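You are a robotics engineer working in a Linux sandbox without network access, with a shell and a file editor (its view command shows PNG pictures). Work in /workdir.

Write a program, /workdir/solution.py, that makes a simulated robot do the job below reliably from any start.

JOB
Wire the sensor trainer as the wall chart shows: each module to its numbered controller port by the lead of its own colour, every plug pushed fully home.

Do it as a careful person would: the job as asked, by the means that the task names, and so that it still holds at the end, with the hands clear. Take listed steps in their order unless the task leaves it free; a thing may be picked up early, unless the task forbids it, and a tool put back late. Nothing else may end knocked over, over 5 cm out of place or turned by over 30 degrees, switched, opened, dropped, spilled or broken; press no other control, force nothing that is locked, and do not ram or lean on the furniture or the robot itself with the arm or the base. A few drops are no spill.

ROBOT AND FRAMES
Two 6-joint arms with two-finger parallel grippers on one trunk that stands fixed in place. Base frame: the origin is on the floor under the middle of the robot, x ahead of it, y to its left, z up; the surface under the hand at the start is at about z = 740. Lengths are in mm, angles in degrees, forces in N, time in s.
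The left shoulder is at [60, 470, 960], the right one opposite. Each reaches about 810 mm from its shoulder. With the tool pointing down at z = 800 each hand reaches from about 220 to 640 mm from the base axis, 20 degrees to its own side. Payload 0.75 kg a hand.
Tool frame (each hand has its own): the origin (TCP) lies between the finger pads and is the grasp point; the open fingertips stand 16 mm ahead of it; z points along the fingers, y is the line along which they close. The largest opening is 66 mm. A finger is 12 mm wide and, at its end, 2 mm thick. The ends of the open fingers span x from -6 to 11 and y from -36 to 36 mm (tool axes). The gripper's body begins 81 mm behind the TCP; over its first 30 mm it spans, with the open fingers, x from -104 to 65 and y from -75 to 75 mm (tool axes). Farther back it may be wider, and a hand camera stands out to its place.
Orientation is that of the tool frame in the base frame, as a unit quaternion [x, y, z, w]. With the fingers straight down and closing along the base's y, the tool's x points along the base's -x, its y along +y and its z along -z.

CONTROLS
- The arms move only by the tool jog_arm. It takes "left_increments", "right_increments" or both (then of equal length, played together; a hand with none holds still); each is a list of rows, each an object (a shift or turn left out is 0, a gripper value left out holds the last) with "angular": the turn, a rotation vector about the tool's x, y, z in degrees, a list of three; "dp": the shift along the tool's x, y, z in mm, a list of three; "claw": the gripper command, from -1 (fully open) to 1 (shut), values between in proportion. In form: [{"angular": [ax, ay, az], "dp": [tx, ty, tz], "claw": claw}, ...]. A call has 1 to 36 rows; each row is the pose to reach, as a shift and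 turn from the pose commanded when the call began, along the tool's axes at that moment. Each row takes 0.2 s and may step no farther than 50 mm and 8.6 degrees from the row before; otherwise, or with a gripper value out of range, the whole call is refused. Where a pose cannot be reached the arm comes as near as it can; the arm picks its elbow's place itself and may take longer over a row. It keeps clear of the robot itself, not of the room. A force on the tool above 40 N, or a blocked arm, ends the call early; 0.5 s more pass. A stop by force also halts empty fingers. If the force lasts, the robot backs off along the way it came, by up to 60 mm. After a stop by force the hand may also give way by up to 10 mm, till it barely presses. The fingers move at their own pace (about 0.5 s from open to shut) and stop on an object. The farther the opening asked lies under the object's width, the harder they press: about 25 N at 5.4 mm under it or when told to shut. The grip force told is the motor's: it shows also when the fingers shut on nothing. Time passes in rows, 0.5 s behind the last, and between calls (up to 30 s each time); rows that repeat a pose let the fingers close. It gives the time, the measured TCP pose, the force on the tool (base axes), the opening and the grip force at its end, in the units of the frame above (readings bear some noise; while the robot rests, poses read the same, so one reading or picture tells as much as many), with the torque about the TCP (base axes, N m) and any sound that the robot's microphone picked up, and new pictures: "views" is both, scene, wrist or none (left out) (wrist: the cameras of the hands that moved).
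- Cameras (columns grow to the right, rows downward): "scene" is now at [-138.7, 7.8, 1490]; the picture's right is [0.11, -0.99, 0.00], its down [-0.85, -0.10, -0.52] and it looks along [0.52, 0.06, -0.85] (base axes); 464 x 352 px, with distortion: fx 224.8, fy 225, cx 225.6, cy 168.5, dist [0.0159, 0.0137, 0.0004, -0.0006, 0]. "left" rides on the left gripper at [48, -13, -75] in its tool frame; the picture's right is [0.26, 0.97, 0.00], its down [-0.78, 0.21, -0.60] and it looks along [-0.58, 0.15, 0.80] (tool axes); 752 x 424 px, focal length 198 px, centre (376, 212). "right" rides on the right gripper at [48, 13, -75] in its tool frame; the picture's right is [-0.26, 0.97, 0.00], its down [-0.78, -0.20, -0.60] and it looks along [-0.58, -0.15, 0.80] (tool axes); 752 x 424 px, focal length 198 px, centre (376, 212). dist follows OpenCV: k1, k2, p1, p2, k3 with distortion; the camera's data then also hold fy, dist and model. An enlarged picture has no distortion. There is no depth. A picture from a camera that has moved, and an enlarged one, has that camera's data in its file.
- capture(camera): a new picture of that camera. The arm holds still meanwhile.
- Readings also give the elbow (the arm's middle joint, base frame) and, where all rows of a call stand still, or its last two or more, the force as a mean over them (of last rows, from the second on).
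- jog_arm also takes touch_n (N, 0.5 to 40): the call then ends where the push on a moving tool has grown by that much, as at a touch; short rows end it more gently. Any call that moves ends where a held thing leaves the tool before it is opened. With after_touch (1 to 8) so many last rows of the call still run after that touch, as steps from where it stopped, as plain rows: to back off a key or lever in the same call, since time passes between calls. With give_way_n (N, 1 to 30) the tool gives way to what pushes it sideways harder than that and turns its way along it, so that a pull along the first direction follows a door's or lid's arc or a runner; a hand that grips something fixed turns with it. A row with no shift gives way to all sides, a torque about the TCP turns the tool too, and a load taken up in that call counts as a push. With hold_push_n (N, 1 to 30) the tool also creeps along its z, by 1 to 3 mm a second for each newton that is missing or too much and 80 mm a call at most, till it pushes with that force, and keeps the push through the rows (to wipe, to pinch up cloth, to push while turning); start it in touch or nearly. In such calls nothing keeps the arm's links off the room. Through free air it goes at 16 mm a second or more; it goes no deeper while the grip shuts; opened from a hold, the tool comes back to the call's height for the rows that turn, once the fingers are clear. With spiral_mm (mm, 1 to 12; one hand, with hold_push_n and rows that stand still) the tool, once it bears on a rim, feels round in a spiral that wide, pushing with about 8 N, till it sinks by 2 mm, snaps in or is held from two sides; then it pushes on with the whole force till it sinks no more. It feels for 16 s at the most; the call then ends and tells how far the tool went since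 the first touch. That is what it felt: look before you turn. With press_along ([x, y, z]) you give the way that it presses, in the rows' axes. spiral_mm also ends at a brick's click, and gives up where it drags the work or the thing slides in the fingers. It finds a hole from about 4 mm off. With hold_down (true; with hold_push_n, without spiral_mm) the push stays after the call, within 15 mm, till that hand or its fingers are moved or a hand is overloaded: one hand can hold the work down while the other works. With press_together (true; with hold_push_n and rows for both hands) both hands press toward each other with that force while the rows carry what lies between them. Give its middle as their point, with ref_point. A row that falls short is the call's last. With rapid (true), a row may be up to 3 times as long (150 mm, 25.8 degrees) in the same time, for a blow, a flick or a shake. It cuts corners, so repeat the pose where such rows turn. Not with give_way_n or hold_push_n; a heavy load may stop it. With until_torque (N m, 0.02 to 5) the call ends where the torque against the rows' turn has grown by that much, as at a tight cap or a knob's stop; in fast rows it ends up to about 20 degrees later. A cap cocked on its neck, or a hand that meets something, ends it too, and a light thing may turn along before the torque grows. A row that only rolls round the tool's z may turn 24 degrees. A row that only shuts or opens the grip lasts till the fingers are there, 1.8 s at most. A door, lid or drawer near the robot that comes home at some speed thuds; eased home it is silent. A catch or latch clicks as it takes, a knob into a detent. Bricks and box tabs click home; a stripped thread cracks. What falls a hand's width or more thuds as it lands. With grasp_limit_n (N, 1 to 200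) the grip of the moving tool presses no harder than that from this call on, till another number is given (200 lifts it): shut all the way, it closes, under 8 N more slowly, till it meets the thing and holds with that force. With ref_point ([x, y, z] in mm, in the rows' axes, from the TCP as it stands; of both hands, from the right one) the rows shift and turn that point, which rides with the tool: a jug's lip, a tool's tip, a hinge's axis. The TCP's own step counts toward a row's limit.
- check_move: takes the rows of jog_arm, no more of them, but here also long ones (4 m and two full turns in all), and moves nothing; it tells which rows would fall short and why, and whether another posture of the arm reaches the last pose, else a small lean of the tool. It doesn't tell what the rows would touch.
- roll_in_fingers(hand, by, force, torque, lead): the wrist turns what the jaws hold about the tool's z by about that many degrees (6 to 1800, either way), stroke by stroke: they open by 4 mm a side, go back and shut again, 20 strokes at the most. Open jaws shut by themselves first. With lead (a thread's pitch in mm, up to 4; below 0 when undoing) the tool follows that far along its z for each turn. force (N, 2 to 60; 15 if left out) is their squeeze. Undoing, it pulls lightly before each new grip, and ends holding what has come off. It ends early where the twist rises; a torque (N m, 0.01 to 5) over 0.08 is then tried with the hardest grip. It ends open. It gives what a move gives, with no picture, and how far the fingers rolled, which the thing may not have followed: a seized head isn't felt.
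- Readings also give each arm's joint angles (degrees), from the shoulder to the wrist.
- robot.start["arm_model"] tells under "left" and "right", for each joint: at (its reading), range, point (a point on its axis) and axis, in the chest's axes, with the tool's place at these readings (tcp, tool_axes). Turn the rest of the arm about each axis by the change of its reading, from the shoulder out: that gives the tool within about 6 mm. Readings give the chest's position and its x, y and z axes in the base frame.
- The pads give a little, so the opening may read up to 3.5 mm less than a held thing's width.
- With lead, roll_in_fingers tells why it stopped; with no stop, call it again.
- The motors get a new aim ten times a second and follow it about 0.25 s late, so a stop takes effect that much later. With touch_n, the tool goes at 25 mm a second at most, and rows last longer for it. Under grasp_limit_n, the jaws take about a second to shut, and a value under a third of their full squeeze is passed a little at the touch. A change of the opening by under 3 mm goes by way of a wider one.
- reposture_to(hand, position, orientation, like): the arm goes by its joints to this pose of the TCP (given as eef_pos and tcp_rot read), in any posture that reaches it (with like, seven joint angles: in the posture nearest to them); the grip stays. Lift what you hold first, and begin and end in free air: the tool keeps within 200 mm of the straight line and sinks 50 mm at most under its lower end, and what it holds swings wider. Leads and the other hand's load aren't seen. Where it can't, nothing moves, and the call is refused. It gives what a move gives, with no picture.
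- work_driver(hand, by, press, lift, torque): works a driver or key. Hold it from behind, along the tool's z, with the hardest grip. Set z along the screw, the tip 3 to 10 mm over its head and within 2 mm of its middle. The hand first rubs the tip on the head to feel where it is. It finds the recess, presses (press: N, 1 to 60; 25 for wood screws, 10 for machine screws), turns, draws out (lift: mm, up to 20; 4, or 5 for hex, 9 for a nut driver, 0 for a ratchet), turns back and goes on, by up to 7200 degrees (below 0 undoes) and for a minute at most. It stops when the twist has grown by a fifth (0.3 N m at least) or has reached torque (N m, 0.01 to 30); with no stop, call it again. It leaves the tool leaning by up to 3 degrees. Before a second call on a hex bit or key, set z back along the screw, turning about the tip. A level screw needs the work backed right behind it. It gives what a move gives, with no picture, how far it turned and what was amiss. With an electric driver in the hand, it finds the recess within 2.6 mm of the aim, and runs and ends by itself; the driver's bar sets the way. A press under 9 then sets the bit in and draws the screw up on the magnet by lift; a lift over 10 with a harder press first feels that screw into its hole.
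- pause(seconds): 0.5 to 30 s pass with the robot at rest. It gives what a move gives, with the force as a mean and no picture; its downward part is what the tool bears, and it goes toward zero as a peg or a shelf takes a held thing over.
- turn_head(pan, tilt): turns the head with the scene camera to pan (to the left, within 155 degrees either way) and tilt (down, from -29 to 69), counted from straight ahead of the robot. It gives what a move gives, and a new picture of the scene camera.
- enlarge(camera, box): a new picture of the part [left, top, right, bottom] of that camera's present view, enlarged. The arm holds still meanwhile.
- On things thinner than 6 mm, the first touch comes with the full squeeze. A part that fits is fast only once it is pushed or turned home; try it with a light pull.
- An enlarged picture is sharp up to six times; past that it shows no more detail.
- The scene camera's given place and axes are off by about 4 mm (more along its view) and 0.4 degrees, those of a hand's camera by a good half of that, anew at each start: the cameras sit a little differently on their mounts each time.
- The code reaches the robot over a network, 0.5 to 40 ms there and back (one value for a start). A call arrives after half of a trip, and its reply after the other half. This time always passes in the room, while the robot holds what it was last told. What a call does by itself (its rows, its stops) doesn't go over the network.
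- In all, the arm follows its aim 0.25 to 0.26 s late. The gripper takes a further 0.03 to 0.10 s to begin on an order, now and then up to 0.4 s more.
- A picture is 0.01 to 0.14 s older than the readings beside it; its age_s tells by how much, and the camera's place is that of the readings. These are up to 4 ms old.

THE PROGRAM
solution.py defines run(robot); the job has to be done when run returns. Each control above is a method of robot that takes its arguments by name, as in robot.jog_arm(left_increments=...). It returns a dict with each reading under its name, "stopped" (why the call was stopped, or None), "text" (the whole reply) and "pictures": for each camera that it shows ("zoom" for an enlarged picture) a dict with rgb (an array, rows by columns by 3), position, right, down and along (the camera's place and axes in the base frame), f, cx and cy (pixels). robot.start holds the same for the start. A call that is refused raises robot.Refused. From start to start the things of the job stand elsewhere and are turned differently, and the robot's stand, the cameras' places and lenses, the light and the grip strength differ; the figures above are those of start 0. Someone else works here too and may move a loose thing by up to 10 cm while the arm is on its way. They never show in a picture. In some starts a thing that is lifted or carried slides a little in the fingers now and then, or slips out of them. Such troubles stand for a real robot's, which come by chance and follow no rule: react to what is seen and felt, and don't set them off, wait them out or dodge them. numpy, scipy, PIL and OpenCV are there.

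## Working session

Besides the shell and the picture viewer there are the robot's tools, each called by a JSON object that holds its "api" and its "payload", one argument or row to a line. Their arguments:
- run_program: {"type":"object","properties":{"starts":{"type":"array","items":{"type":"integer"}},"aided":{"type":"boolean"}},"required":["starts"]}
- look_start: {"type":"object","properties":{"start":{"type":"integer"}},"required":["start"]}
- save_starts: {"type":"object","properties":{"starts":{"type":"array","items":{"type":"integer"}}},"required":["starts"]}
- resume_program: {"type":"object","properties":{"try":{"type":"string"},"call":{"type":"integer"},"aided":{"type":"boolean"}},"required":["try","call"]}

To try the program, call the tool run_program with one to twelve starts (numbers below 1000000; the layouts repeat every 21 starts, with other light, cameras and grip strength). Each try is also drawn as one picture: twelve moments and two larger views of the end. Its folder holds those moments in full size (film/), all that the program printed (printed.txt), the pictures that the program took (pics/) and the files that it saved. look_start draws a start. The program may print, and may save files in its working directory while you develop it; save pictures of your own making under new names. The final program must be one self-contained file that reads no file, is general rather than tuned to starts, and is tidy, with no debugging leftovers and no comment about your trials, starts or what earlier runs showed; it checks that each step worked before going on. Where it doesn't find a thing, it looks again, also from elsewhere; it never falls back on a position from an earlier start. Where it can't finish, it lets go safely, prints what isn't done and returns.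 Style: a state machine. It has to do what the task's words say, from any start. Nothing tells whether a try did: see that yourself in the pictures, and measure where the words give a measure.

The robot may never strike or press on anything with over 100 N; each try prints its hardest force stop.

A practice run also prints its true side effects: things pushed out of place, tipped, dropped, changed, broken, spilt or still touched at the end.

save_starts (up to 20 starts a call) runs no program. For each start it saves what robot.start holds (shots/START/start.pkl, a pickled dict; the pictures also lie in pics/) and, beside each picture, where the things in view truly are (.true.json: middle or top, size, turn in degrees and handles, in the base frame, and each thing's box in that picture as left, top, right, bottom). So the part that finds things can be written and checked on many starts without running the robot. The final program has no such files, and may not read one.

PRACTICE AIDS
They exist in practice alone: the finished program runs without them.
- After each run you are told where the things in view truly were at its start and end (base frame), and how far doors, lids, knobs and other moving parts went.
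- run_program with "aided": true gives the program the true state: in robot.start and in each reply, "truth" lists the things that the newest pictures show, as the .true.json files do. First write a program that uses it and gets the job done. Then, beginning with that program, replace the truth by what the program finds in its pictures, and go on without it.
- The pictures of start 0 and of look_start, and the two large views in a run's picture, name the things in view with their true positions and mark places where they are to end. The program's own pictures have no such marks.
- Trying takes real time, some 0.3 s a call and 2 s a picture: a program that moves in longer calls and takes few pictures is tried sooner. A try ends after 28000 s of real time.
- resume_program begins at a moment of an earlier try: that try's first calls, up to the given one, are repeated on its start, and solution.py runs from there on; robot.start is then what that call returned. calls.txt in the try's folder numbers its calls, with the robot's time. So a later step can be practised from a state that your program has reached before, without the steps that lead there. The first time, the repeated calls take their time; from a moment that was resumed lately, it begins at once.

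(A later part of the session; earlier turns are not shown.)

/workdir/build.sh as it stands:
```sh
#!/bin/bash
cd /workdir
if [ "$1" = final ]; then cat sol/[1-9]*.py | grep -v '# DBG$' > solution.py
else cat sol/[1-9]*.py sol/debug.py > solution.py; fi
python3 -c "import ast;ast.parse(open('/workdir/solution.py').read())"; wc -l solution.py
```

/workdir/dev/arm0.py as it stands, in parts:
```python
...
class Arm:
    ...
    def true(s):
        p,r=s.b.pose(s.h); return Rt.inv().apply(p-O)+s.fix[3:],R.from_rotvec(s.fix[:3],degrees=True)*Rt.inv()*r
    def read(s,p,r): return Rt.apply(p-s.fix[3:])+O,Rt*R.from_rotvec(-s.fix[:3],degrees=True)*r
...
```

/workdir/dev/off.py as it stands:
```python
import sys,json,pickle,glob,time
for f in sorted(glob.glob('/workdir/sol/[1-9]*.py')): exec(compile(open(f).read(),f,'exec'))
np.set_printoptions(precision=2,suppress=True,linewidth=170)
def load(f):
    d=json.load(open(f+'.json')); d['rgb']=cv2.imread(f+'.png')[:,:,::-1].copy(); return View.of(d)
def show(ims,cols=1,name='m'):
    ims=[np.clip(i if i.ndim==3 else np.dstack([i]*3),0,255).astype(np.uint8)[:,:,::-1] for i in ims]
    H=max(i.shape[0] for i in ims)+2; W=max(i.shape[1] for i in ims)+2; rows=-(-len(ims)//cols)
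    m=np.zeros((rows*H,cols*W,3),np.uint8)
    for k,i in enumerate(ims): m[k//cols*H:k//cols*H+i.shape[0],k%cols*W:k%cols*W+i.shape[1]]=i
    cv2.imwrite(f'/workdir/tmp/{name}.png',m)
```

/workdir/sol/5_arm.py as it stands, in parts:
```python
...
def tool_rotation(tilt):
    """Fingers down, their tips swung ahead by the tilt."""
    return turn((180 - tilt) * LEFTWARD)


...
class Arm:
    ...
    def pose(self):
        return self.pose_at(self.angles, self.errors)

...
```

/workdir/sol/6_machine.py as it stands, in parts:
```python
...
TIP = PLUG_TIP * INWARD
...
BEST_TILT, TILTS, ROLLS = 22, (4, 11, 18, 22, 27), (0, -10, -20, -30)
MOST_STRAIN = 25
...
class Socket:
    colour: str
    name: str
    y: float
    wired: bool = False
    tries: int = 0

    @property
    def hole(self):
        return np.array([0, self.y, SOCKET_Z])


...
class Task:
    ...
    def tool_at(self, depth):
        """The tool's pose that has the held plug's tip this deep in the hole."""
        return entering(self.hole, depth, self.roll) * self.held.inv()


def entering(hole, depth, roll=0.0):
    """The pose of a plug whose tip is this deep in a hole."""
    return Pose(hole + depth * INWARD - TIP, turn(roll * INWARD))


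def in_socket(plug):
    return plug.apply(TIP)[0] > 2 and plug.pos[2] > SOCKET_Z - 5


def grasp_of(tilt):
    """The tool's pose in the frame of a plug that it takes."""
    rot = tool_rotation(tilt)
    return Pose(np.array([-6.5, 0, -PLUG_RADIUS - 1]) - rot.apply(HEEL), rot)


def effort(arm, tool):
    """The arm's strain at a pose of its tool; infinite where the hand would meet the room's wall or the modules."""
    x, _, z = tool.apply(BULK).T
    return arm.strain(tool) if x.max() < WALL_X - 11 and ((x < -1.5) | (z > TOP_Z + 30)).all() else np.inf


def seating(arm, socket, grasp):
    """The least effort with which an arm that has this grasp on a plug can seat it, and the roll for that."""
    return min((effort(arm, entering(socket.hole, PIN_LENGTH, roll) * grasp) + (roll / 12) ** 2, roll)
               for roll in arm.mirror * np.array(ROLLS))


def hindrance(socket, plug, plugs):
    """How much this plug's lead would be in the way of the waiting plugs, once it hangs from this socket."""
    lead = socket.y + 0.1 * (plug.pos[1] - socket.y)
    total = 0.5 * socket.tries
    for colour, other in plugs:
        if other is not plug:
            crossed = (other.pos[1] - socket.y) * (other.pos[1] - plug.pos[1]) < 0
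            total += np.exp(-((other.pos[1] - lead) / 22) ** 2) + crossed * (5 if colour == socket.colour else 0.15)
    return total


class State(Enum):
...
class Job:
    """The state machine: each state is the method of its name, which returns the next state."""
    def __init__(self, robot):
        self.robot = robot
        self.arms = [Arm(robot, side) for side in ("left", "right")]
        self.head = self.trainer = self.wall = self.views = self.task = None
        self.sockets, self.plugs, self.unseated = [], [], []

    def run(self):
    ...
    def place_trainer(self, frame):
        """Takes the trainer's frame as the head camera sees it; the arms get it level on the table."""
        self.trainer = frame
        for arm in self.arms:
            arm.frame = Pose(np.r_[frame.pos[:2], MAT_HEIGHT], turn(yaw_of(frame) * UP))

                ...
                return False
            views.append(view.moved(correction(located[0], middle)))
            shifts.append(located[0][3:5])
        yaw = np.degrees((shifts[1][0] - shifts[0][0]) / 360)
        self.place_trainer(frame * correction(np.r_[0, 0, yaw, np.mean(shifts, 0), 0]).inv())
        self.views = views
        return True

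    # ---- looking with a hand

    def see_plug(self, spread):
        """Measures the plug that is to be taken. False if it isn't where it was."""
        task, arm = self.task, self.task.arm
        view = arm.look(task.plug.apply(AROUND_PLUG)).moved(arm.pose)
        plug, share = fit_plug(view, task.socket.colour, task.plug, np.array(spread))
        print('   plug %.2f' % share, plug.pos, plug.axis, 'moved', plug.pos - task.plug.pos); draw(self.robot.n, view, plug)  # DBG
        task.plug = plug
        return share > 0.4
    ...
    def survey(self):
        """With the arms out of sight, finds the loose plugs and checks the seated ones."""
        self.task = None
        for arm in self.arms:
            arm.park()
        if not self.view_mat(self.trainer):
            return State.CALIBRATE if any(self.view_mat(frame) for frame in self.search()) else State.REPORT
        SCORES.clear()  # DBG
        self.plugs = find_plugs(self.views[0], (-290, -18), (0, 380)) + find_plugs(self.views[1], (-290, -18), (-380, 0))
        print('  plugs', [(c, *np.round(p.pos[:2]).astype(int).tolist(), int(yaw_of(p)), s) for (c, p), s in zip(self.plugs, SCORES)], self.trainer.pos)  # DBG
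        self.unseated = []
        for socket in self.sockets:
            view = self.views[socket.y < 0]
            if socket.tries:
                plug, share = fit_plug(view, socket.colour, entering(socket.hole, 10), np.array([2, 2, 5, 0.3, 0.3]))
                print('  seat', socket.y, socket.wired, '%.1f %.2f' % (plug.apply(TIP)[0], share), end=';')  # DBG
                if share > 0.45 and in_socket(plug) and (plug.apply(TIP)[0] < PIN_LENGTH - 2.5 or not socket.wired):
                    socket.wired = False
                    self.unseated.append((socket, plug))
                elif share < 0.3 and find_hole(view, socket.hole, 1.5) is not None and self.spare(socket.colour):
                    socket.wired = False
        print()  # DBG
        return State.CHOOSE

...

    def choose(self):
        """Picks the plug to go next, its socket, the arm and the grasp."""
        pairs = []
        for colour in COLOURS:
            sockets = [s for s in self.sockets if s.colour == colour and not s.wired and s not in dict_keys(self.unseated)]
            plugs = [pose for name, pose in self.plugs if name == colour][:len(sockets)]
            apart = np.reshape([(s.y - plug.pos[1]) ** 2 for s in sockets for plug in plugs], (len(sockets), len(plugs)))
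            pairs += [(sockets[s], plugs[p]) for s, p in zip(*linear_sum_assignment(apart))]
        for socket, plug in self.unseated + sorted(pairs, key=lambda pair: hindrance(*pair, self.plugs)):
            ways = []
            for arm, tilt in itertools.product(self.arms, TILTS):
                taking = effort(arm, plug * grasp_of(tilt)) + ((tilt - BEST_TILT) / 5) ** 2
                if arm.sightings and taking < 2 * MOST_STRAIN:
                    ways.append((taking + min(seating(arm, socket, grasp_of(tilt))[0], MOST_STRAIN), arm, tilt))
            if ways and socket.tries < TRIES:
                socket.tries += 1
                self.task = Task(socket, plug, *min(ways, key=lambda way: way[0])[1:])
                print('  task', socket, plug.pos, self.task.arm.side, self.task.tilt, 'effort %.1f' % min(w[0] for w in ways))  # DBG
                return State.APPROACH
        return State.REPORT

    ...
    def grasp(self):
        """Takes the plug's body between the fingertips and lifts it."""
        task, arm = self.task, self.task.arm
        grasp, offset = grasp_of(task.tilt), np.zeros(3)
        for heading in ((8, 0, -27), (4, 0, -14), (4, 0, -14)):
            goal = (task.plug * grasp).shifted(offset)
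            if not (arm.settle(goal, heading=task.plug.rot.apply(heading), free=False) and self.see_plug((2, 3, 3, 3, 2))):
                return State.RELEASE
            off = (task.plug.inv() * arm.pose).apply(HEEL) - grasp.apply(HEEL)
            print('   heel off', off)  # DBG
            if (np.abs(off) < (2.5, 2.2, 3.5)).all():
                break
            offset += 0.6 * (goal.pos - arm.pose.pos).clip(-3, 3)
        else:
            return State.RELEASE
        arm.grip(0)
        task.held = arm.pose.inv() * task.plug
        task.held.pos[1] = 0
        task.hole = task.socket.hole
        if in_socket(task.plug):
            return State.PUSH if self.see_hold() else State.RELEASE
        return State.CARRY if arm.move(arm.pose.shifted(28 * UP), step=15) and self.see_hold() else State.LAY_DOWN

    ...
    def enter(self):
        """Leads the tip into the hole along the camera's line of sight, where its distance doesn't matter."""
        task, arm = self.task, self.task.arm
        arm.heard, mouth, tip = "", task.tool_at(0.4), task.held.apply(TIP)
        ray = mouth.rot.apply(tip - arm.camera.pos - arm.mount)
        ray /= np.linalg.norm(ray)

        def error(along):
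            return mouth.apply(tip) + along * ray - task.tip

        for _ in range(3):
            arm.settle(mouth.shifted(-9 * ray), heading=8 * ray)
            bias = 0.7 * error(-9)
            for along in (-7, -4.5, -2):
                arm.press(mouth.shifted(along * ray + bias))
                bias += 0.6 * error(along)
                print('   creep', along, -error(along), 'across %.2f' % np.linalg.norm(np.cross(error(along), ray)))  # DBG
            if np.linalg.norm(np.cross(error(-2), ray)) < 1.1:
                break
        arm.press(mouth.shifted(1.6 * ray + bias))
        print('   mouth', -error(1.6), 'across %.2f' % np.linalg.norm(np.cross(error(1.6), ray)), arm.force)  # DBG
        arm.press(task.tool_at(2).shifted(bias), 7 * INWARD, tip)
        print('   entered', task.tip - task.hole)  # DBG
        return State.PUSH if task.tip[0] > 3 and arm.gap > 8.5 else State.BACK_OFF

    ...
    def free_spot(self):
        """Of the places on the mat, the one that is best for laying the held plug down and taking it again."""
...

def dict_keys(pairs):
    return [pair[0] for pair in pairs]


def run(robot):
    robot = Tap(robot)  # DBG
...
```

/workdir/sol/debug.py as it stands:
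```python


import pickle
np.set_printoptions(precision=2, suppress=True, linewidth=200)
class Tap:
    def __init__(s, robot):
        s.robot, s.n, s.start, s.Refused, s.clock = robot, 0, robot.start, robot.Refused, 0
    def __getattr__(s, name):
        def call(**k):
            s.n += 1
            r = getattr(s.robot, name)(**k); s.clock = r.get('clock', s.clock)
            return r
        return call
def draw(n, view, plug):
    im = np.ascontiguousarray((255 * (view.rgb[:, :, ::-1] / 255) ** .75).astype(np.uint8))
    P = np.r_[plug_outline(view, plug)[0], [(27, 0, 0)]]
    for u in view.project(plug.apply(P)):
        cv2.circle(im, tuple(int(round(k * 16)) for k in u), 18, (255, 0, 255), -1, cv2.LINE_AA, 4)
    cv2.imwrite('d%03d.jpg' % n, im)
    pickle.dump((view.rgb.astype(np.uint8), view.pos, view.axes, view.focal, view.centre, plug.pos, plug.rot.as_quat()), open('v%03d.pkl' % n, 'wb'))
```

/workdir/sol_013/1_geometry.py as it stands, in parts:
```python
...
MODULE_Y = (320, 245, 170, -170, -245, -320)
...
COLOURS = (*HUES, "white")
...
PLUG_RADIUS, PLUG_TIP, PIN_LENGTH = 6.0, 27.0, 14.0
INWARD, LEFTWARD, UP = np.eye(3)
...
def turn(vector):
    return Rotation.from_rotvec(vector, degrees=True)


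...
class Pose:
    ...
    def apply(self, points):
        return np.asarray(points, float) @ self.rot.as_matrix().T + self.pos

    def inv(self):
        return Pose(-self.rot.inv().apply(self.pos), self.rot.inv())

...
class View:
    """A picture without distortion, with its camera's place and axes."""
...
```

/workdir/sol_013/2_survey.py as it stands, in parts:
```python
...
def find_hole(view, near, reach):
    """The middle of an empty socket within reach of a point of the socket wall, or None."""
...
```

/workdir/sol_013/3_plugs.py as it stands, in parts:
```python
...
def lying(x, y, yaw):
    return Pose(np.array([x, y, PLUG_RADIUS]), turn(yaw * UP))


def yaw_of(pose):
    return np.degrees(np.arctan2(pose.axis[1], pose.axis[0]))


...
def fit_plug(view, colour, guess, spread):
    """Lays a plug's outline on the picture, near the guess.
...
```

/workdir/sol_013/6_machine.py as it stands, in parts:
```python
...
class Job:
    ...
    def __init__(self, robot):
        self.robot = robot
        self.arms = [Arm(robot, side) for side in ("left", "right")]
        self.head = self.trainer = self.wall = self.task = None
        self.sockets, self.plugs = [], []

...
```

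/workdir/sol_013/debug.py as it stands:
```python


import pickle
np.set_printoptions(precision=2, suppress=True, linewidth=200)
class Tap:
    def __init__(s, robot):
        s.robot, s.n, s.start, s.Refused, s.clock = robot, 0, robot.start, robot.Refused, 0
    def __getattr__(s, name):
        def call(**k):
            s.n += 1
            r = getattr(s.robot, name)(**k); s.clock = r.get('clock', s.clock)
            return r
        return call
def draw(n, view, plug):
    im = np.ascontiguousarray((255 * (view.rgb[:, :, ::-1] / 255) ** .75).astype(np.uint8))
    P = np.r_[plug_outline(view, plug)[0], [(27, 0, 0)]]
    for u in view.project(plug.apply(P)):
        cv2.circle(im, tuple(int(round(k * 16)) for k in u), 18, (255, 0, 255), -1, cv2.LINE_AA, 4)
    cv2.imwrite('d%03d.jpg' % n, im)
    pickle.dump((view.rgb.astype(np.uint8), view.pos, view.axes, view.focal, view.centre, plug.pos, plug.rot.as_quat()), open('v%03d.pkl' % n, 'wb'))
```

```bash
cd /workdir; cat > dev/g4.py <<'E'
exec(open('/workdir/dev/off.py').read())
import io,contextlib
class Rb: pass
PY={'yellow':(321,269),'red':(203,151),'blue':(85,33),'green':(-33,-85),'orange':(-151,-203),'white':(-269,-321)}
MOD=dict(zip(('red','yellow','blue','green','white','orange'),MODULE_Y)); PORT={'red':54,'yellow':18,'blue':-18,'green':90,'white':-90,'orange':-54}
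def frame(n):
    th=json.load(open(f'shots/{n}/pics/000_scene.true.json'))['things']
    pts=[];ref=[]
    for c in PY:
        p=sorted([t['centre'][:2] for t in th if t['name']==c+' plug'],key=lambda p:-p[1])
        if len(p)==2: pts+=p; ref+=PY[c]
    pts=np.array(pts);ref=np.array(ref)
    k=np.polyfit(ref,pts,1); yaw=np.degrees(np.arctan2(-k[0,0],k[0,1]))
    return Pose(np.r_[k[1],752],turn(yaw*UP))*Pose(np.array([68.6,0,0]),Rotation.identity())
for n in map(int,sys.argv[1:]):
    rb=Rb(); rb.start=pickle.load(open(f'shots/{n}/start.pkl','rb'))
    j=Job(rb); j.place_trainer(frame(n))
    for a in j.arms: a.sightings=3
    cal=[]
    for arm in j.arms:
        poses = [Pose(np.array([-65, y * arm.mirror, 115]), tool_rotation(BEST_TILT)) for y in range(300, -200, -20)]
        poses = [pose.pos[1] for pose in poses if effort(arm, pose) < 4]; cal.append((poses[0],poses[-1]) if poses else None)
    for c in COLOURS: j.sockets+=[Socket(c,'m',MOD[c]),Socket(c,'p',PORT[c])]
    j.plugs=[(c,lying(-70.6,y,0)) for c in PY for y in PY[c]]
    out=[]
    for k in range(20):
        with contextlib.redirect_stdout(io.StringIO()): st=j.choose()
        if st is State.REPORT: break
        t=j.task; g=grasp_of(t.tilt); s,roll=seating(t.arm,t.socket,g)
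        txt='%s%d>%d:%s%d/%d(%.0f,%.0f)'%(t.socket.colour[0],t.plug.pos[1],t.socket.y,t.arm.side[0].upper(),t.tilt,roll,effort(t.arm,t.plug*g),s)
        j.plugs=[p for p in j.plugs if p[1] is not t.plug]
        if s<MOST_STRAIN: t.socket.wired=True
        else:
            t.held=g.inv()
            j.views=[View(np.zeros((100,100,3),np.float32),np.array([0,0,1000.]),np.diag([1.,-1,-1]),100,np.array([50,50.]))]*2
            with contextlib.redirect_stdout(io.StringIO()): sp=j.free_spot()
            j.plugs.append((t.socket.colour,sp)); txt+='**LAY%d,%d'%tuple(sp.pos[:2])
        out.append(txt)
    print(n,j.trainer.pos[:2].round(),'%.0f'%yaw_of(j.trainer),cal,'\n   ',' '.join(out),flush=True)
E
time (python3 dev/g4.py 0 1 2 3 4 5 6 7 8 9 > tmp/a.txt & python3 dev/g4.py 10 11 12 13 14 15 16 17 18 19 > tmp/b.txt; wait); cat tmp/a.txt tmp/b.txt
```

```text
0 [545. -13.] 1 [(np.int64(300), np.int64(20)), (np.int64(-300), np.int64(20))] 
    b33>-18:L27/-20(0,6) y269>18:L22/-20(0,3) y321>245:L22/0(0,0) r203>320:L22/0(0,0) r151>54:L22/-10(0,1) b85>170:L22/0(0,0) g-33>90:R27/30(0,18) o-151>-54:R22/0(0,0) g-85>-170:R22/0(0,0) w-269>-90:R22/0(0,0) w-321>-245:R18/0(0,0) o-203>-320:R22/0(0,0)
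1 [495.  41.] 1 [(np.int64(300), np.int64(-60)), (np.int64(-300), np.int64(0))] 
    b33>-18:L22/0(0,0) y269>18:L18/0(0,0) y321>245:L18/0(2,0) r203>320:L22/0(0,0) r151>54:L22/0(0,0) b85>170:L22/0(0,0) g-33>90:L22/0(0,0) o-151>-54:R22/0(0,0) g-85>-170:R22/0(0,0) w-269>-90:R22/0(0,0) w-321>-245:R22/0(0,0) o-203>-320:R22/0(0,0)
2 [552.  13.] 1 [(np.int64(300), np.int64(0)), (np.int64(-300), np.int64(-20))] 
    b33>-18:L22/-20(0,4) y269>18:L22/-10(0,1) y321>245:L22/0(1,0) r203>320:L22/0(0,0) r151>54:L22/0(0,0) b85>170:L22/0(0,0) g-33>90:L27/0(14,0) o-151>-54:R22/10(0,1) g-85>-170:R22/0(0,0) w-269>-90:R22/0(0,0) w-321>-245:R22/0(0,0) o-203>-320:R22/0(0,0)
3 [542.  98.] -1 [(np.int64(300), np.int64(-100)), (np.int64(-300), np.int64(-100))] 
    b33>-18:L22/0(0,0) y269>18:L18/0(0,0) y321>245:L18/0(0,0) r203>320:L22/0(0,0) r151>54:L22/0(0,0) b85>170:L22/0(0,0) g-33>90:L22/0(0,0) o-151>-54:R27/30(0,7) g-85>-170:R27/0(5,0) w-269>-90:R22/20(0,3) w-321>-245:R22/0(0,0) o-203>-320:R22/0(0,0)
4 [494.  84.] 1 [(np.int64(300), np.int64(-120)), (np.int64(-300), np.int64(-60))] 
    b33>-18:L22/0(0,0) y269>18:L18/0(1,0) y321>245:L18/0(4,0) r203>320:L18/0(0,0) r151>54:L22/0(0,0) b85>170:L22/0(0,0) g-33>90:L22/0(0,0) o-151>-54:R27/10(0,1) g-85>-170:R22/0(0,0) w-269>-90:R22/10(0,1) w-321>-245:R22/0(0,0) o-203>-320:R22/0(0,0)
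5 [503.  82.] 1 [(np.int64(300), np.int64(-100)), (np.int64(-300), np.int64(-60))] 
    b33>-18:L22/0(0,0) y269>18:L18/0(1,0) y321>245:L18/0(3,0) r203>320:L18/0(0,0) r151>54:L22/0(0,0) b85>170:L22/0(0,0) g-33>90:L22/0(0,0) o-151>-54:R27/10(0,2) g-85>-170:R22/0(0,0) w-269>-90:R22/10(0,1) w-321>-245:R22/0(0,0) o-203>-320:R22/0(0,0)
6 [550. 124.] 0 [(np.int64(300), np.int64(-120)), (np.int64(-300), np.int64(-140))] 
    b33>-18:L22/0(0,0) y269>18:L18/0(0,0) y321>245:L18/0(1,0) r203>320:L22/0(0,0) r151>54:L22/0(0,0) b85>170:L22/0(0,0) g-33>90:L22/0(0,0) o-151>-54:R27/30(0,18) g-85>-170:L27/-30(0,8) w-269>-90:R27/30(0,7) w-321>-245:R22/0(0,0) o-203>-320:R22/0(0,0)
7 [552.  71.] 0 [(np.int64(300), np.int64(-60)), (np.int64(-300), np.int64(-80))] 
    b33>-18:L22/-10(0,1) y269>18:L18/0(0,0) y321>245:L18/0(0,0) r203>320:L22/0(0,0) r151>54:L22/0(0,0) b85>170:L22/0(0,0) g-33>90:L22/0(0,0) o-151>-54:R27/20(0,4) g-85>-170:R27/0(0,0) w-269>-90:R27/10(0,1) w-321>-245:R22/0(0,0) o-203>-320:R22/0(0,0)
8 [541. 184.] 1 [(np.int64(300), np.int64(-180)), (np.int64(-300), np.int64(-180))] 
    b33>-18:L22/0(0,0) y269>18:L18/0(1,0) y321>245:L18/0(1,0) r203>320:L18/0(0,0) r151>54:L18/0(0,0) b85>170:L22/0(0,0) g-33>90:L22/0(0,0) o-151>-54:L22/0(0,0) g-85>-170:L27/-10(0,1) w-269>-90:R22/0(0,inf)**LAY-125,-170 w-321>-245:R22/0(0,0) o-203>-320:R22/0(0,0) w-170>-90:L22/0(0,0)
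9 [495.  26.] 1 [(np.int64(300), np.int64(-60)), (np.int64(-300), np.int64(0))] 
    b33>-18:L22/-10(0,1) y269>18:L22/0(0,0) y321>245:L18/0(1,0) r203>320:L22/0(0,0) r151>54:L22/0(0,0) b85>170:L22/0(0,0) g-33>90:L22/0(0,0) o-151>-54:R22/0(0,0) g-85>-170:R22/0(0,0) w-269>-90:R22/0(0,0) w-321>-245:R18/0(0,0) o-203>-320:R22/0(0,0)
10 [505. 126.] 0 [(np.int64(300), np.int64(-140)), (np.int64(-300), np.int64(-100))] 
    b33>-18:L22/0(0,0) y269>18:L18/0(2,0) y321>245:L18/0(4,0) r203>320:L18/0(0,0) r151>54:L22/0(0,0) b85>170:L22/0(0,0) g-33>90:L22/0(0,0) o-151>-54:L27/0(2,0) g-85>-170:L22/-20(0,3) w-269>-90:R22/20(0,3) w-321>-245:R22/0(0,0) o-203>-320:R22/0(0,0)
11 [505.  58.] 0 [(np.int64(300), np.int64(-80)), (np.int64(-300), np.int64(-40))] 
    b33>-18:L22/0(0,0) y269>18:L18/0(0,0) y321>245:L18/0(2,0) r203>320:L22/0(0,0) r151>54:L22/0(0,0) b85>170:L22/0(0,0) g-33>90:L22/0(0,0) o-151>-54:R22/10(0,1) g-85>-170:R22/0(0,0) w-269>-90:R22/0(0,0) w-321>-245:R22/0(0,0) o-203>-320:R22/0(0,0)
12 [486.   6.] 0 [(np.int64(300), np.int64(-40)), (np.int64(-300), np.int64(40))] 
    b33>-18:L22/-10(0,1) y269>18:L22/0(0,0) y321>245:L18/0(1,0) r203>320:L22/0(0,0) r151>54:L22/0(0,0) b85>170:L22/0(0,0) g-33>90:L22/0(2,0) o-151>-54:R22/0(0,0) g-85>-170:R22/0(0,0) w-269>-90:R22/0(0,0) w-321>-245:R18/0(0,0) o-203>-320:R22/0(0,0)
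13 [545. 116.] 1 [(np.int64(300), np.int64(-100)), (np.int64(-300), np.int64(-120))] 
    b33>-18:L22/0(0,0) y269>18:L18/0(0,0) y321>245:L18/0(1,0) r203>320:L22/0(0,0) r151>54:L22/0(0,0) b85>170:L22/0(0,0) g-33>90:L22/0(0,0) o-151>-54:R27/30(0,11) g-85>-170:L27/-30(0,10) w-269>-90:R27/20(0,5) w-321>-245:R22/0(0,0) o-203>-320:R22/0(0,0)
14 [541. 111.] 1 [(np.int64(300), np.int64(-100)), (np.int64(-300), np.int64(-120))] 
    b33>-18:L22/0(0,0) y269>18:L18/0(0,0) y321>245:L18/0(1,0) r203>320:L22/0(0,0) r151>54:L22/0(0,0) b85>170:L22/0(0,0) g-33>90:L22/0(0,0) o-151>-54:R27/30(0,9) g-85>-170:L27/-30(0,10) w-269>-90:R27/20(0,3) w-321>-245:R22/0(0,0) o-203>-320:R22/0(0,0)
15 [546.  56.] 0 [(np.int64(300), np.int64(-60)), (np.int64(-300), np.int64(-60))] 
    b33>-18:L22/-10(0,1) y269>18:L22/0(0,0) y321>245:L18/0(0,0) r203>320:L22/0(0,0) r151>54:L22/0(0,0) b85>170:L22/0(0,0) g-33>90:L22/0(0,0) o-151>-54:R22/20(0,3) g-85>-170:R22/0(0,0) w-269>-90:R22/10(0,1) w-321>-245:R22/0(0,0) o-203>-320:R22/0(0,0)
16 [487. 194.] 1 [(np.int64(300), np.int64(-180)), (np.int64(-300), np.int64(-160))] 
    b33>-18:L22/0(0,0) y269>18:L18/0(7,0) y321>245:L18/0(6,0) r203>320:L18/0(4,0) r151>54:L18/0(1,0) b85>170:L22/0(0,0) g-33>90:L22/0(0,0) o-151>-54:L22/0(0,0) g-85>-170:L22/0(0,0) w-269>-90:R27/30(0,11) w-321>-245:R22/0(0,0) o-203>-320:R22/0(0,0)
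17 [551.  72.] -1 [(np.int64(300), np.int64(-60)), (np.int64(-300), np.int64(-80))] 
    b33>-18:L22/-10(0,1) y269>18:L18/0(0,0) y321>245:L18/0(0,0) r203>320:L22/0(0,0) r151>54:L22/0(0,0) b85>170:L22/0(0,0) g-33>90:L22/0(0,0) o-151>-54:R27/20(0,4) g-85>-170:R27/0(1,0) w-269>-90:R27/10(0,1) w-321>-245:R22/0(0,0) o-203>-320:R22/0(0,0)
18 [485.  70.] -0 [(np.int64(300), np.int64(-100)), (np.int64(-300), np.int64(-40))] 
    b33>-18:L22/0(0,0) y269>18:L18/0(1,0) y321>245:L18/0(4,0) r203>320:L18/0(0,0) r151>54:L22/0(0,0) b85>170:L22/0(0,0) g-33>90:L22/0(0,0) o-151>-54:R22/10(0,1) g-85>-170:R22/0(0,0) w-269>-90:R22/0(0,0) w-321>-245:R22/0(0,0) o-203>-320:R22/0(0,0)
19 [489.  55.] -0 [(np.int64(300), np.int64(-80)), (np.int64(-300), np.int64(-20))] 
    b33>-18:L22/0(0,0) y269>18:L18/0(0,0) y321>245:L18/0(3,0) r203>320:L22/0(0,1) r151>54:L22/0(0,0) b85>170:L22/0(0,0) g-33>90:L22/0(0,0) o-151>-54:R22/10(0,1) g-85>-170:R22/0(0,0) w-269>-90:R22/0(0,0) w-321>-245:R22/0(0,0) o-203>-320:R22/0(0,0)
real	0m16.464s
user	0m27.180s
sys	0m0.225s
```

```bash
cd /workdir; python3 - <<'E'
p='sol/6_machine.py'; s=open(p).read()
s=s.replace("crossed * (5 if colour == socket.colour else 0.15)","crossed * (5 if colour == socket.colour else 0.3)")
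s=s.replace('''    wired: bool = False
    tries: int = 0
''','''    wired: bool = False
    half_in: Pose = None
    tries: int = 0
''')
s=s.replace("self.sockets, self.plugs, self.unseated = [], [], []","self.sockets, self.plugs = [], []")
a=s.index("        self.unseated = []\n"); b=s.index("    def choose(self):")
s=s[:a]+'''        for socket in self.sockets:
            if socket.tries:
                self.check_seat(socket)
        print()  # DBG
        return State.CHOOSE

'''+s[b:]
s=s.replace('''    # ---- looking with a hand
''','''    def check_seat(self, socket):
        """Notes a plug that sits in the socket but isn't known to be home, or one that has come out again."""
        view = self.views[socket.y < 0]
        plug, share = fit_plug(view, socket.colour, entering(socket.hole, 10), np.array([2, 2, 5, 0.3, 0.3]))
        print('  seat', socket.y, socket.wired, '%.1f %.2f' % (plug.apply(TIP)[0], share), end=';')  # DBG
        doubtful = not socket.wired or plug.apply(TIP)[0] < PIN_LENGTH - 2.5
        socket.half_in = plug if share > 0.45 and in_socket(plug) and doubtful else None
        loose = sum(colour == socket.colour for colour, _ in self.plugs)
        waiting = sum(other.colour == socket.colour and not other.wired for other in self.sockets)
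        if socket.half_in or (share < 0.3 and loose > waiting and find_hole(view, socket.hole, 1.5) is not None):
            socket.wired = False

    # ---- looking with a hand
''')
s=s.replace("not s.wired and s not in dict_keys(self.unseated)]","not s.wired and not s.half_in]")
s=s.replace("        for socket, plug in self.unseated + sorted(pairs, key=lambda pair: hindrance(*pair, self.plugs)):\n","        pairs.sort(key=lambda pair: hindrance(*pair, self.plugs))\n        for socket, plug in [(s, s.half_in) for s in self.sockets if s.half_in] + pairs:\n")
s=s.replace('''def dict_keys(pairs):
    return [pair[0] for pair in pairs]


''','')
s=s.replace("        task.hole = task.socket.hole\n        if in_socket","        task.hole, arm.heard = task.socket.hole, \"\"\n        if in_socket")
s=s.replace('''arm.heard, mouth, tip = "", task.tool_at(0.4), task.held.apply(TIP)''','''mouth, tip = task.tool_at(0.4), task.held.apply(TIP)''')
open(p,'w').write(s)
E
./build.sh; python3 dev/g4.py 0 8
```

```text
1195 solution.py
0 [545. -13.] 1 [(np.int64(300), np.int64(20)), (np.int64(-300), np.int64(20))] 
    b33>-18:L27/-20(0,6) r151>54:L22/-10(0,1) b85>170:L22/0(0,0) g-33>90:R27/30(0,18) y269>18:L22/-20(0,3) y321>245:L22/0(0,0) r203>320:L22/0(0,0) o-151>-54:R22/0(0,0) g-85>-170:R22/0(0,0) w-269>-90:R22/0(0,0) w-321>-245:R18/0(0,0) o-203>-320:R22/0(0,0)
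8 [541. 184.] 1 [(np.int64(300), np.int64(-180)), (np.int64(-300), np.int64(-180))] 
    b33>-18:L22/0(0,0) r151>54:L18/0(0,0) b85>170:L22/0(0,0) g-33>90:L22/0(0,0) y269>18:L18/0(1,0) y321>245:L18/0(1,0) r203>320:L18/0(0,0) o-151>-54:L22/0(0,0) g-85>-170:L27/-10(0,1) w-269>-90:R22/0(0,inf)**LAY-125,-170 w-321>-245:R22/0(0,0) o-203>-320:R22/0(0,0) w-170>-90:L22/0(0,0)
```

{"api": "run_program", "payload": {
  "starts": [0,8]
}}

```text
start 0: the program ran to its end; ended at 394 s after 351 calls; force stops 0; side effects: none; picture: runs/015_start0/film.png
truly, at the start (base frame, mm): red patch lead middle [352.0, 161.0, 754.0]; red plug middle [473.0, 189.0, 758.0], turned -89.0 degrees; red plug middle [474.0, 137.0, 758.0], turned -89.0 degrees; yellow patch lead middle [350.0, 279.0, 754.0]; yellow plug middle [471.0, 307.0, 758.0], turned -89.0 degrees; yellow plug middle [472.0, 255.0, 758.0], turned -89.0 degrees; blue patch lead middle [355.0, 43.0, 754.0]; blue plug middle [475.0, 71.0, 758.0], turned -89.0 degrees; blue plug middle [476.0, 19.0, 758.0], turned -89.0 degrees; green patch lead middle [356.0, -75.0, 754.0]; green plug middle [477.0, -47.0, 758.0], turned -89.0 degrees; green plug middle [478.0, -99.0, 758.0], turned -89.0 degrees; white patch lead middle [360.0, -311.0, 754.0]; white plug middle [481.0, -283.0, 758.0], turned -89.0 degrees; white plug middle [482.0, -335.0, 758.0], turned -89.0 degrees; orange patch lead middle [358.0, -193.0, 754.0]
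truly, at the end (base frame, mm): red patch lead middle [435.0, 169.0, 766.0]; red plug middle [530.0, 307.0, 780.0], turned -89.0 degrees; red plug middle [536.0, 41.0, 780.0], turned -89.0 degrees; yellow patch lead middle [427.0, 116.0, 767.0]; yellow plug middle [531.0, 232.0, 780.0], turned -89.0 degrees; yellow plug middle [538.0, 5.0, 780.0], turned -89.0 degrees; blue patch lead middle [424.0, 59.0, 763.0]; blue plug middle [534.0, 157.0, 780.0], turned -89.0 degrees; blue plug middle [538.0, -31.0, 780.0], turned -89.0 degrees; green patch lead middle [438.0, -53.0, 766.0]; green plug middle [536.0, 77.0, 780.0], turned -88.0 degrees; green plug middle [542.0, -183.0, 780.0], turned -89.0 degrees; white patch lead middle [426.0, -185.0, 765.0]; white plug middle [540.0, -103.0, 780.0], turned -88.0 degrees; white plug middle [544.0, -258.0, 780.0], turned -88.0 degrees; orange patch lead middle [442.0, -201.0, 768.0]
0.89  3.98 -1.14  1.71 -2.93 -9.47 -4.55  0.45 -0.14  0.1   0.57  0.34 -0.07]
   plug 0.87 [ -68.41 -203.94    6.35] [ 0.74 -0.68 -0.  ] moved [-0.3   0.24  0.35]
330 GRASP 371.9 orange its module
   331 settle right [ -71.53 -199.06   20.42] err [0.04 1.98 2.91] [ 0.14 -0.29  0.19] F [-6.3 -2.4  7.1] gap 17.2 [-0.2   0.33  0.01  0.07 -0.04 -0.05]
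   plug 0.82 [ -68.67 -203.33    6.51] [ 0.74 -0.68 -0.  ] moved [-0.27  0.61  0.16]
   heel off [-0.73  1.25  2.37]
   334 move right [ -71.71 -198.73   46.88] err [-0.7   0.04 -1.54] [ 0.29  0.09 -0.13] F [-0.4 -0.3 -4.3] gap 10.8
   held 0.63 [-0.02 -0.78 14.65] tilt 21.2 yaw 0.4 tip [-25.19  -0.57  24.42]
335 CARRY 376.3 orange its module
   seating 0.0 0
   336 settle right [ -46.06 -319.27   40.77] err [ 0.25 -0.03 -0.88] [ 0.28 -0.18  0.03] F [-4.8 -2.   0.6] gap 10.8 [ 0.12 -0.07 -0.17 -0.31  0.55  0.3 ]
   locate 5 3 3 [ 0.01  0.02 -0.01 -0.14  0.17 -0.21]
337 AIM 379.7 orange its module
   held 0.59 [ 0.27 -0.72 14.1 ] tilt 22.1 yaw -0.1 tip [-24.74  -0.79  24.27]
   hole [0.   0.45 0.94] tip [-13.82   0.    -1.21]
338 ENTER 379.7 orange its module
   339 settle right [ -39.14 -318.82   46.6 ] err [ 0.2  -0.85 -0.1 ] [-0.31  0.31 -0.13] F [-5.2 -1.3  0.8] gap 10.8 [ 0.01 -0.13  0.32  0.2  -0.62 -0.16]
   creep -7 [0.13 0.27 0.04] across 0.30
   creep -4.5 [-0.78  0.51 -0.3 ] across 0.80
   creep -2 [0.81 0.27 0.6 ] across 0.98
   mouth [-0.89 -0.4  -0.05] across 0.69 [-5.8 -1.3  1.5]
   344 press right [ -29.05 -318.8    42.4 ] err [1.21 0.04 0.32] [-0.05 -0.11  0.27] F [-8.1 -0.1 -3.1] gap 10.8
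   entered [3.04 0.24 0.36]
344 PUSH 386.6 orange its module
   heard snap stopped None 
   345 press right [ -18.35 -318.55   42.86] err [-0.26  0.24  0.46] [-0.07 -0.12  0.03] F [-15.6  -0.8  -0.1] gap 10.8
   push 8 tip [13.76  0.49  0.89]
346 RELEASE 388.8 orange its module
   348 move right [ -72.16 -320.84  143.33] err [-0.97 -1.03 -2.26] [-0.33  0.03  0.12] F [ 6.1  1.3 -1.2] gap 17.7
348 SURVEY 391.8 orange its module
   locate 15 13 13 [-0.03 -0.   -0.11  0.02  0.1   0.34]
   locate 15 13 13 [ 0.03 -0.   -0.02 -0.06 -0.01 -0.07]
  plugs [] [548.88 -19.64 745.74]
  seat 320 True 14.2 0.57;  seat 54 True 13.4 0.72;  seat -320 True 13.8 0.72;  seat -54 True 12.7 0.80;  seat 245 True 13.3 0.61;  seat 18 True 13.9 0.77;  seat -170 True 13.9 0.60;  seat 90 True 13.9 0.63;  seat 170 True 13.6 0.58;  seat -18 True 13.4 0.73;  seat -245 True 13.9 0.86;  seat -90 True 14.8 0.81;
351 CHOOSE 393.5
351 REPORT 393.5

start 8: the program ran to its end; ended at 456 s after 398 calls; force stops 0; side effects: none; picture: runs/015_start8/film.png
truly, at the start (base frame, mm): red patch lead middle [347.0, 357.0, 754.0]; red plug middle [468.0, 385.0, 758.0], turned -89.0 degrees; red plug middle [469.0, 333.0, 758.0], turned -89.0 degrees; yellow patch lead middle [345.0, 475.0, 754.0]; yellow plug middle [465.0, 503.0, 758.0], turned -89.0 degrees; yellow plug middle [467.0, 451.0, 758.0], turned -89.0 degrees; blue patch lead middle [350.0, 239.0, 754.0]; blue plug middle [471.0, 267.0, 758.0], turned -89.0 degrees; blue plug middle [472.0, 215.0, 758.0], turned -89.0 degrees; green patch lead middle [353.0, 121.0, 754.0]; green plug middle [473.0, 150.0, 758.0], turned -89.0 degrees; green plug middle [474.0, 97.0, 758.0], turned -89.0 degrees; white patch lead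 middle [358.0, -115.0, 754.0]; white plug middle [478.0, -86.0, 758.0], turned -89.0 degrees; white plug middle [480.0, -138.0, 758.0], turned -89.0 degrees; orange patch lead middle [355.0, 3.0, 754.0]
truly, at the end (base frame, mm): red patch lead middle [427.0, 366.0, 766.0]; red plug middle [529.0, 238.0, 780.0], turned -89.0 degrees; yellow patch lead middle [420.0, 315.0, 767.0]; yellow plug middle [526.0, 429.0, 780.0], turned -89.0 degrees; yellow plug middle [531.0, 202.0, 780.0], turned -89.0 degrees; blue patch lead middle [417.0, 256.0, 763.0]; blue plug middle [527.0, 354.0, 780.0], turned -89.0 degrees; blue plug middle [531.0, 166.0, 780.0], turned -89.0 degrees; green patch lead middle [431.0, 146.0, 766.0]; green plug middle [529.0, 274.0, 780.0], turned -89.0 degrees; green plug middle [535.0, 14.0, 780.0], turned -90.0 degrees; white patch lead middle [418.0, 8.0, 764.0]; white plug middle [532.0, 94.0, 780.0], turned -89.0 degrees; white plug middle [535.0, -61.0, 780.0], turned -88.0 degrees; orange patch lead middle [435.0, -4.0, 768.0]; orange plug middle [532.0, 130.0, 780.0], turned -89.0 degrees
5] F [-5.7  9.2  4.5] gap 17.8 [-0.15  0.33 -0.35  0.44  0.33 -0.35]
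   plug 0.88 [-125.76 -207.11    6.84] [ 1. -0. -0.] moved [-0.33 -0.33  0.19]
   heel off [-0.72 -1.31  2.07]
   380 move left [-129.34 -210.44   52.18] err [ 1.49 -2.33  3.93] [-0.83 -0.49 -0.02] F [ 4.  -6.8 -4. ] gap 10.8
   held 0.64 [ 0.19  0.82 15.33] tilt 26.9 yaw 0.1 tip [-23.88   0.89  27.55]
381 CARRY 436.6 white port 6
   seating 0.0 0
   382 settle left [-49.67 -90.6   42.47] err [-1.9   0.16  0.71] [-0.04  0.05  0.13] F [-5.4  6.5  1.7] gap 10.8 [-0.14  0.3  -0.44  0.05  0.02 -0.34]
   locate 10 10 10 [ 0.   -0.   -0.01  0.34  0.03  0.1 ]
   learn left cost 3 slop [ 0.   -0.01  0.01 -0.29 -0.    0.05] jump [0.06 0.   0.01] [-0.29 -0.19  0.32  1.55 -1.08 -2.95  1.08  0.04  1.91  0.06 -0.25  0.13  0.88 -2.3  -0.51]
383 AIM 439.5 white port 6
   384 settle left [-48.11 -91.    41.91] err [-1.35 -0.24  0.15] [-0.23 -0.18 -0.03] F [-6.2  5.3  2.3] gap 10.8 [-0.12  0.28 -0.6   0.3   0.5  -0.51]
   held 0.71 [-0.02  0.83 15.62] tilt 26.8 yaw 0.2 tip [-24.12   0.91  27.79]
   hole [0.   0.07 0.23] tip [-14.92  -0.69  -0.23]
385 ENTER 441.4 white port 6
   386 settle left [-41.76 -92.21  45.84] err [-0.16 -0.49 -0.46] [ 0.02  0.03 -0.21] F [-5.9  6.7  1.4] gap 10.8 [-0.02 -0.07  0.04 -0.06  0.07  0.21]
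   creep -7 [-0.11  0.92 -0.52] across 1.03
   creep -4.5 [-0.37  0.75  0.5 ] across 0.85
   creep -2 [-0.37 -0.89  0.58] across 0.89
   mouth [-0.11  0.08 -0.03] across 0.11 [-6.6  5.4  0.9]
   391 press left [-29.04 -89.83  42.25] err [2.4  0.9  0.07] [ 0.34 -0.37 -0.61] F [-8.9  1.5 -1.6] gap 10.8
   entered [5.12 0.58 0.3 ]
391 PUSH 449.0 white port 6
   heard snap stopped None 
   392 press left [-20.48 -89.49  41.97] err [-0.32  0.34 -0.28] [ 0.07 -0.39 -0.35] F [-15.5   6.2   0.7] gap 10.8
   push 8 tip [13.78  0.73  0.25]
393 RELEASE 451.3 white port 6
   395 move left [-75.95 -87.42 142.1 ] err [ 1.21  0.87 -0.69] [ 0.2  -0.2  -0.37] F [ 5.5 -6.6 -2.2] gap 17.6
395 SURVEY 454.2 white port 6
   locate 15 13 13 [-0.02 -0.   -0.04 -0.03  0.    0.03]
   locate 15 14 14 [ 0.03 -0.   -0.02 -0.05 -0.03  0.01]
  plugs [] [543.6  179.23 751.11]
  seat 320 True 14.0 0.65;  seat 54 True 12.8 0.70;  seat -320 True 13.3 0.70;  seat -54 True 14.0 0.75;  seat 245 True 13.8 0.61;  seat 18 True 13.9 0.71;  seat -170 True 14.0 0.67;  seat 90 True 13.9 0.68;  seat 170 True 13.3 0.59;  seat -18 True 13.7 0.67;  seat -245 True 12.6 0.88;  seat -90 True 14.3 0.78;
398 CHOOSE 456.0
398 REPORT 456.0
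```

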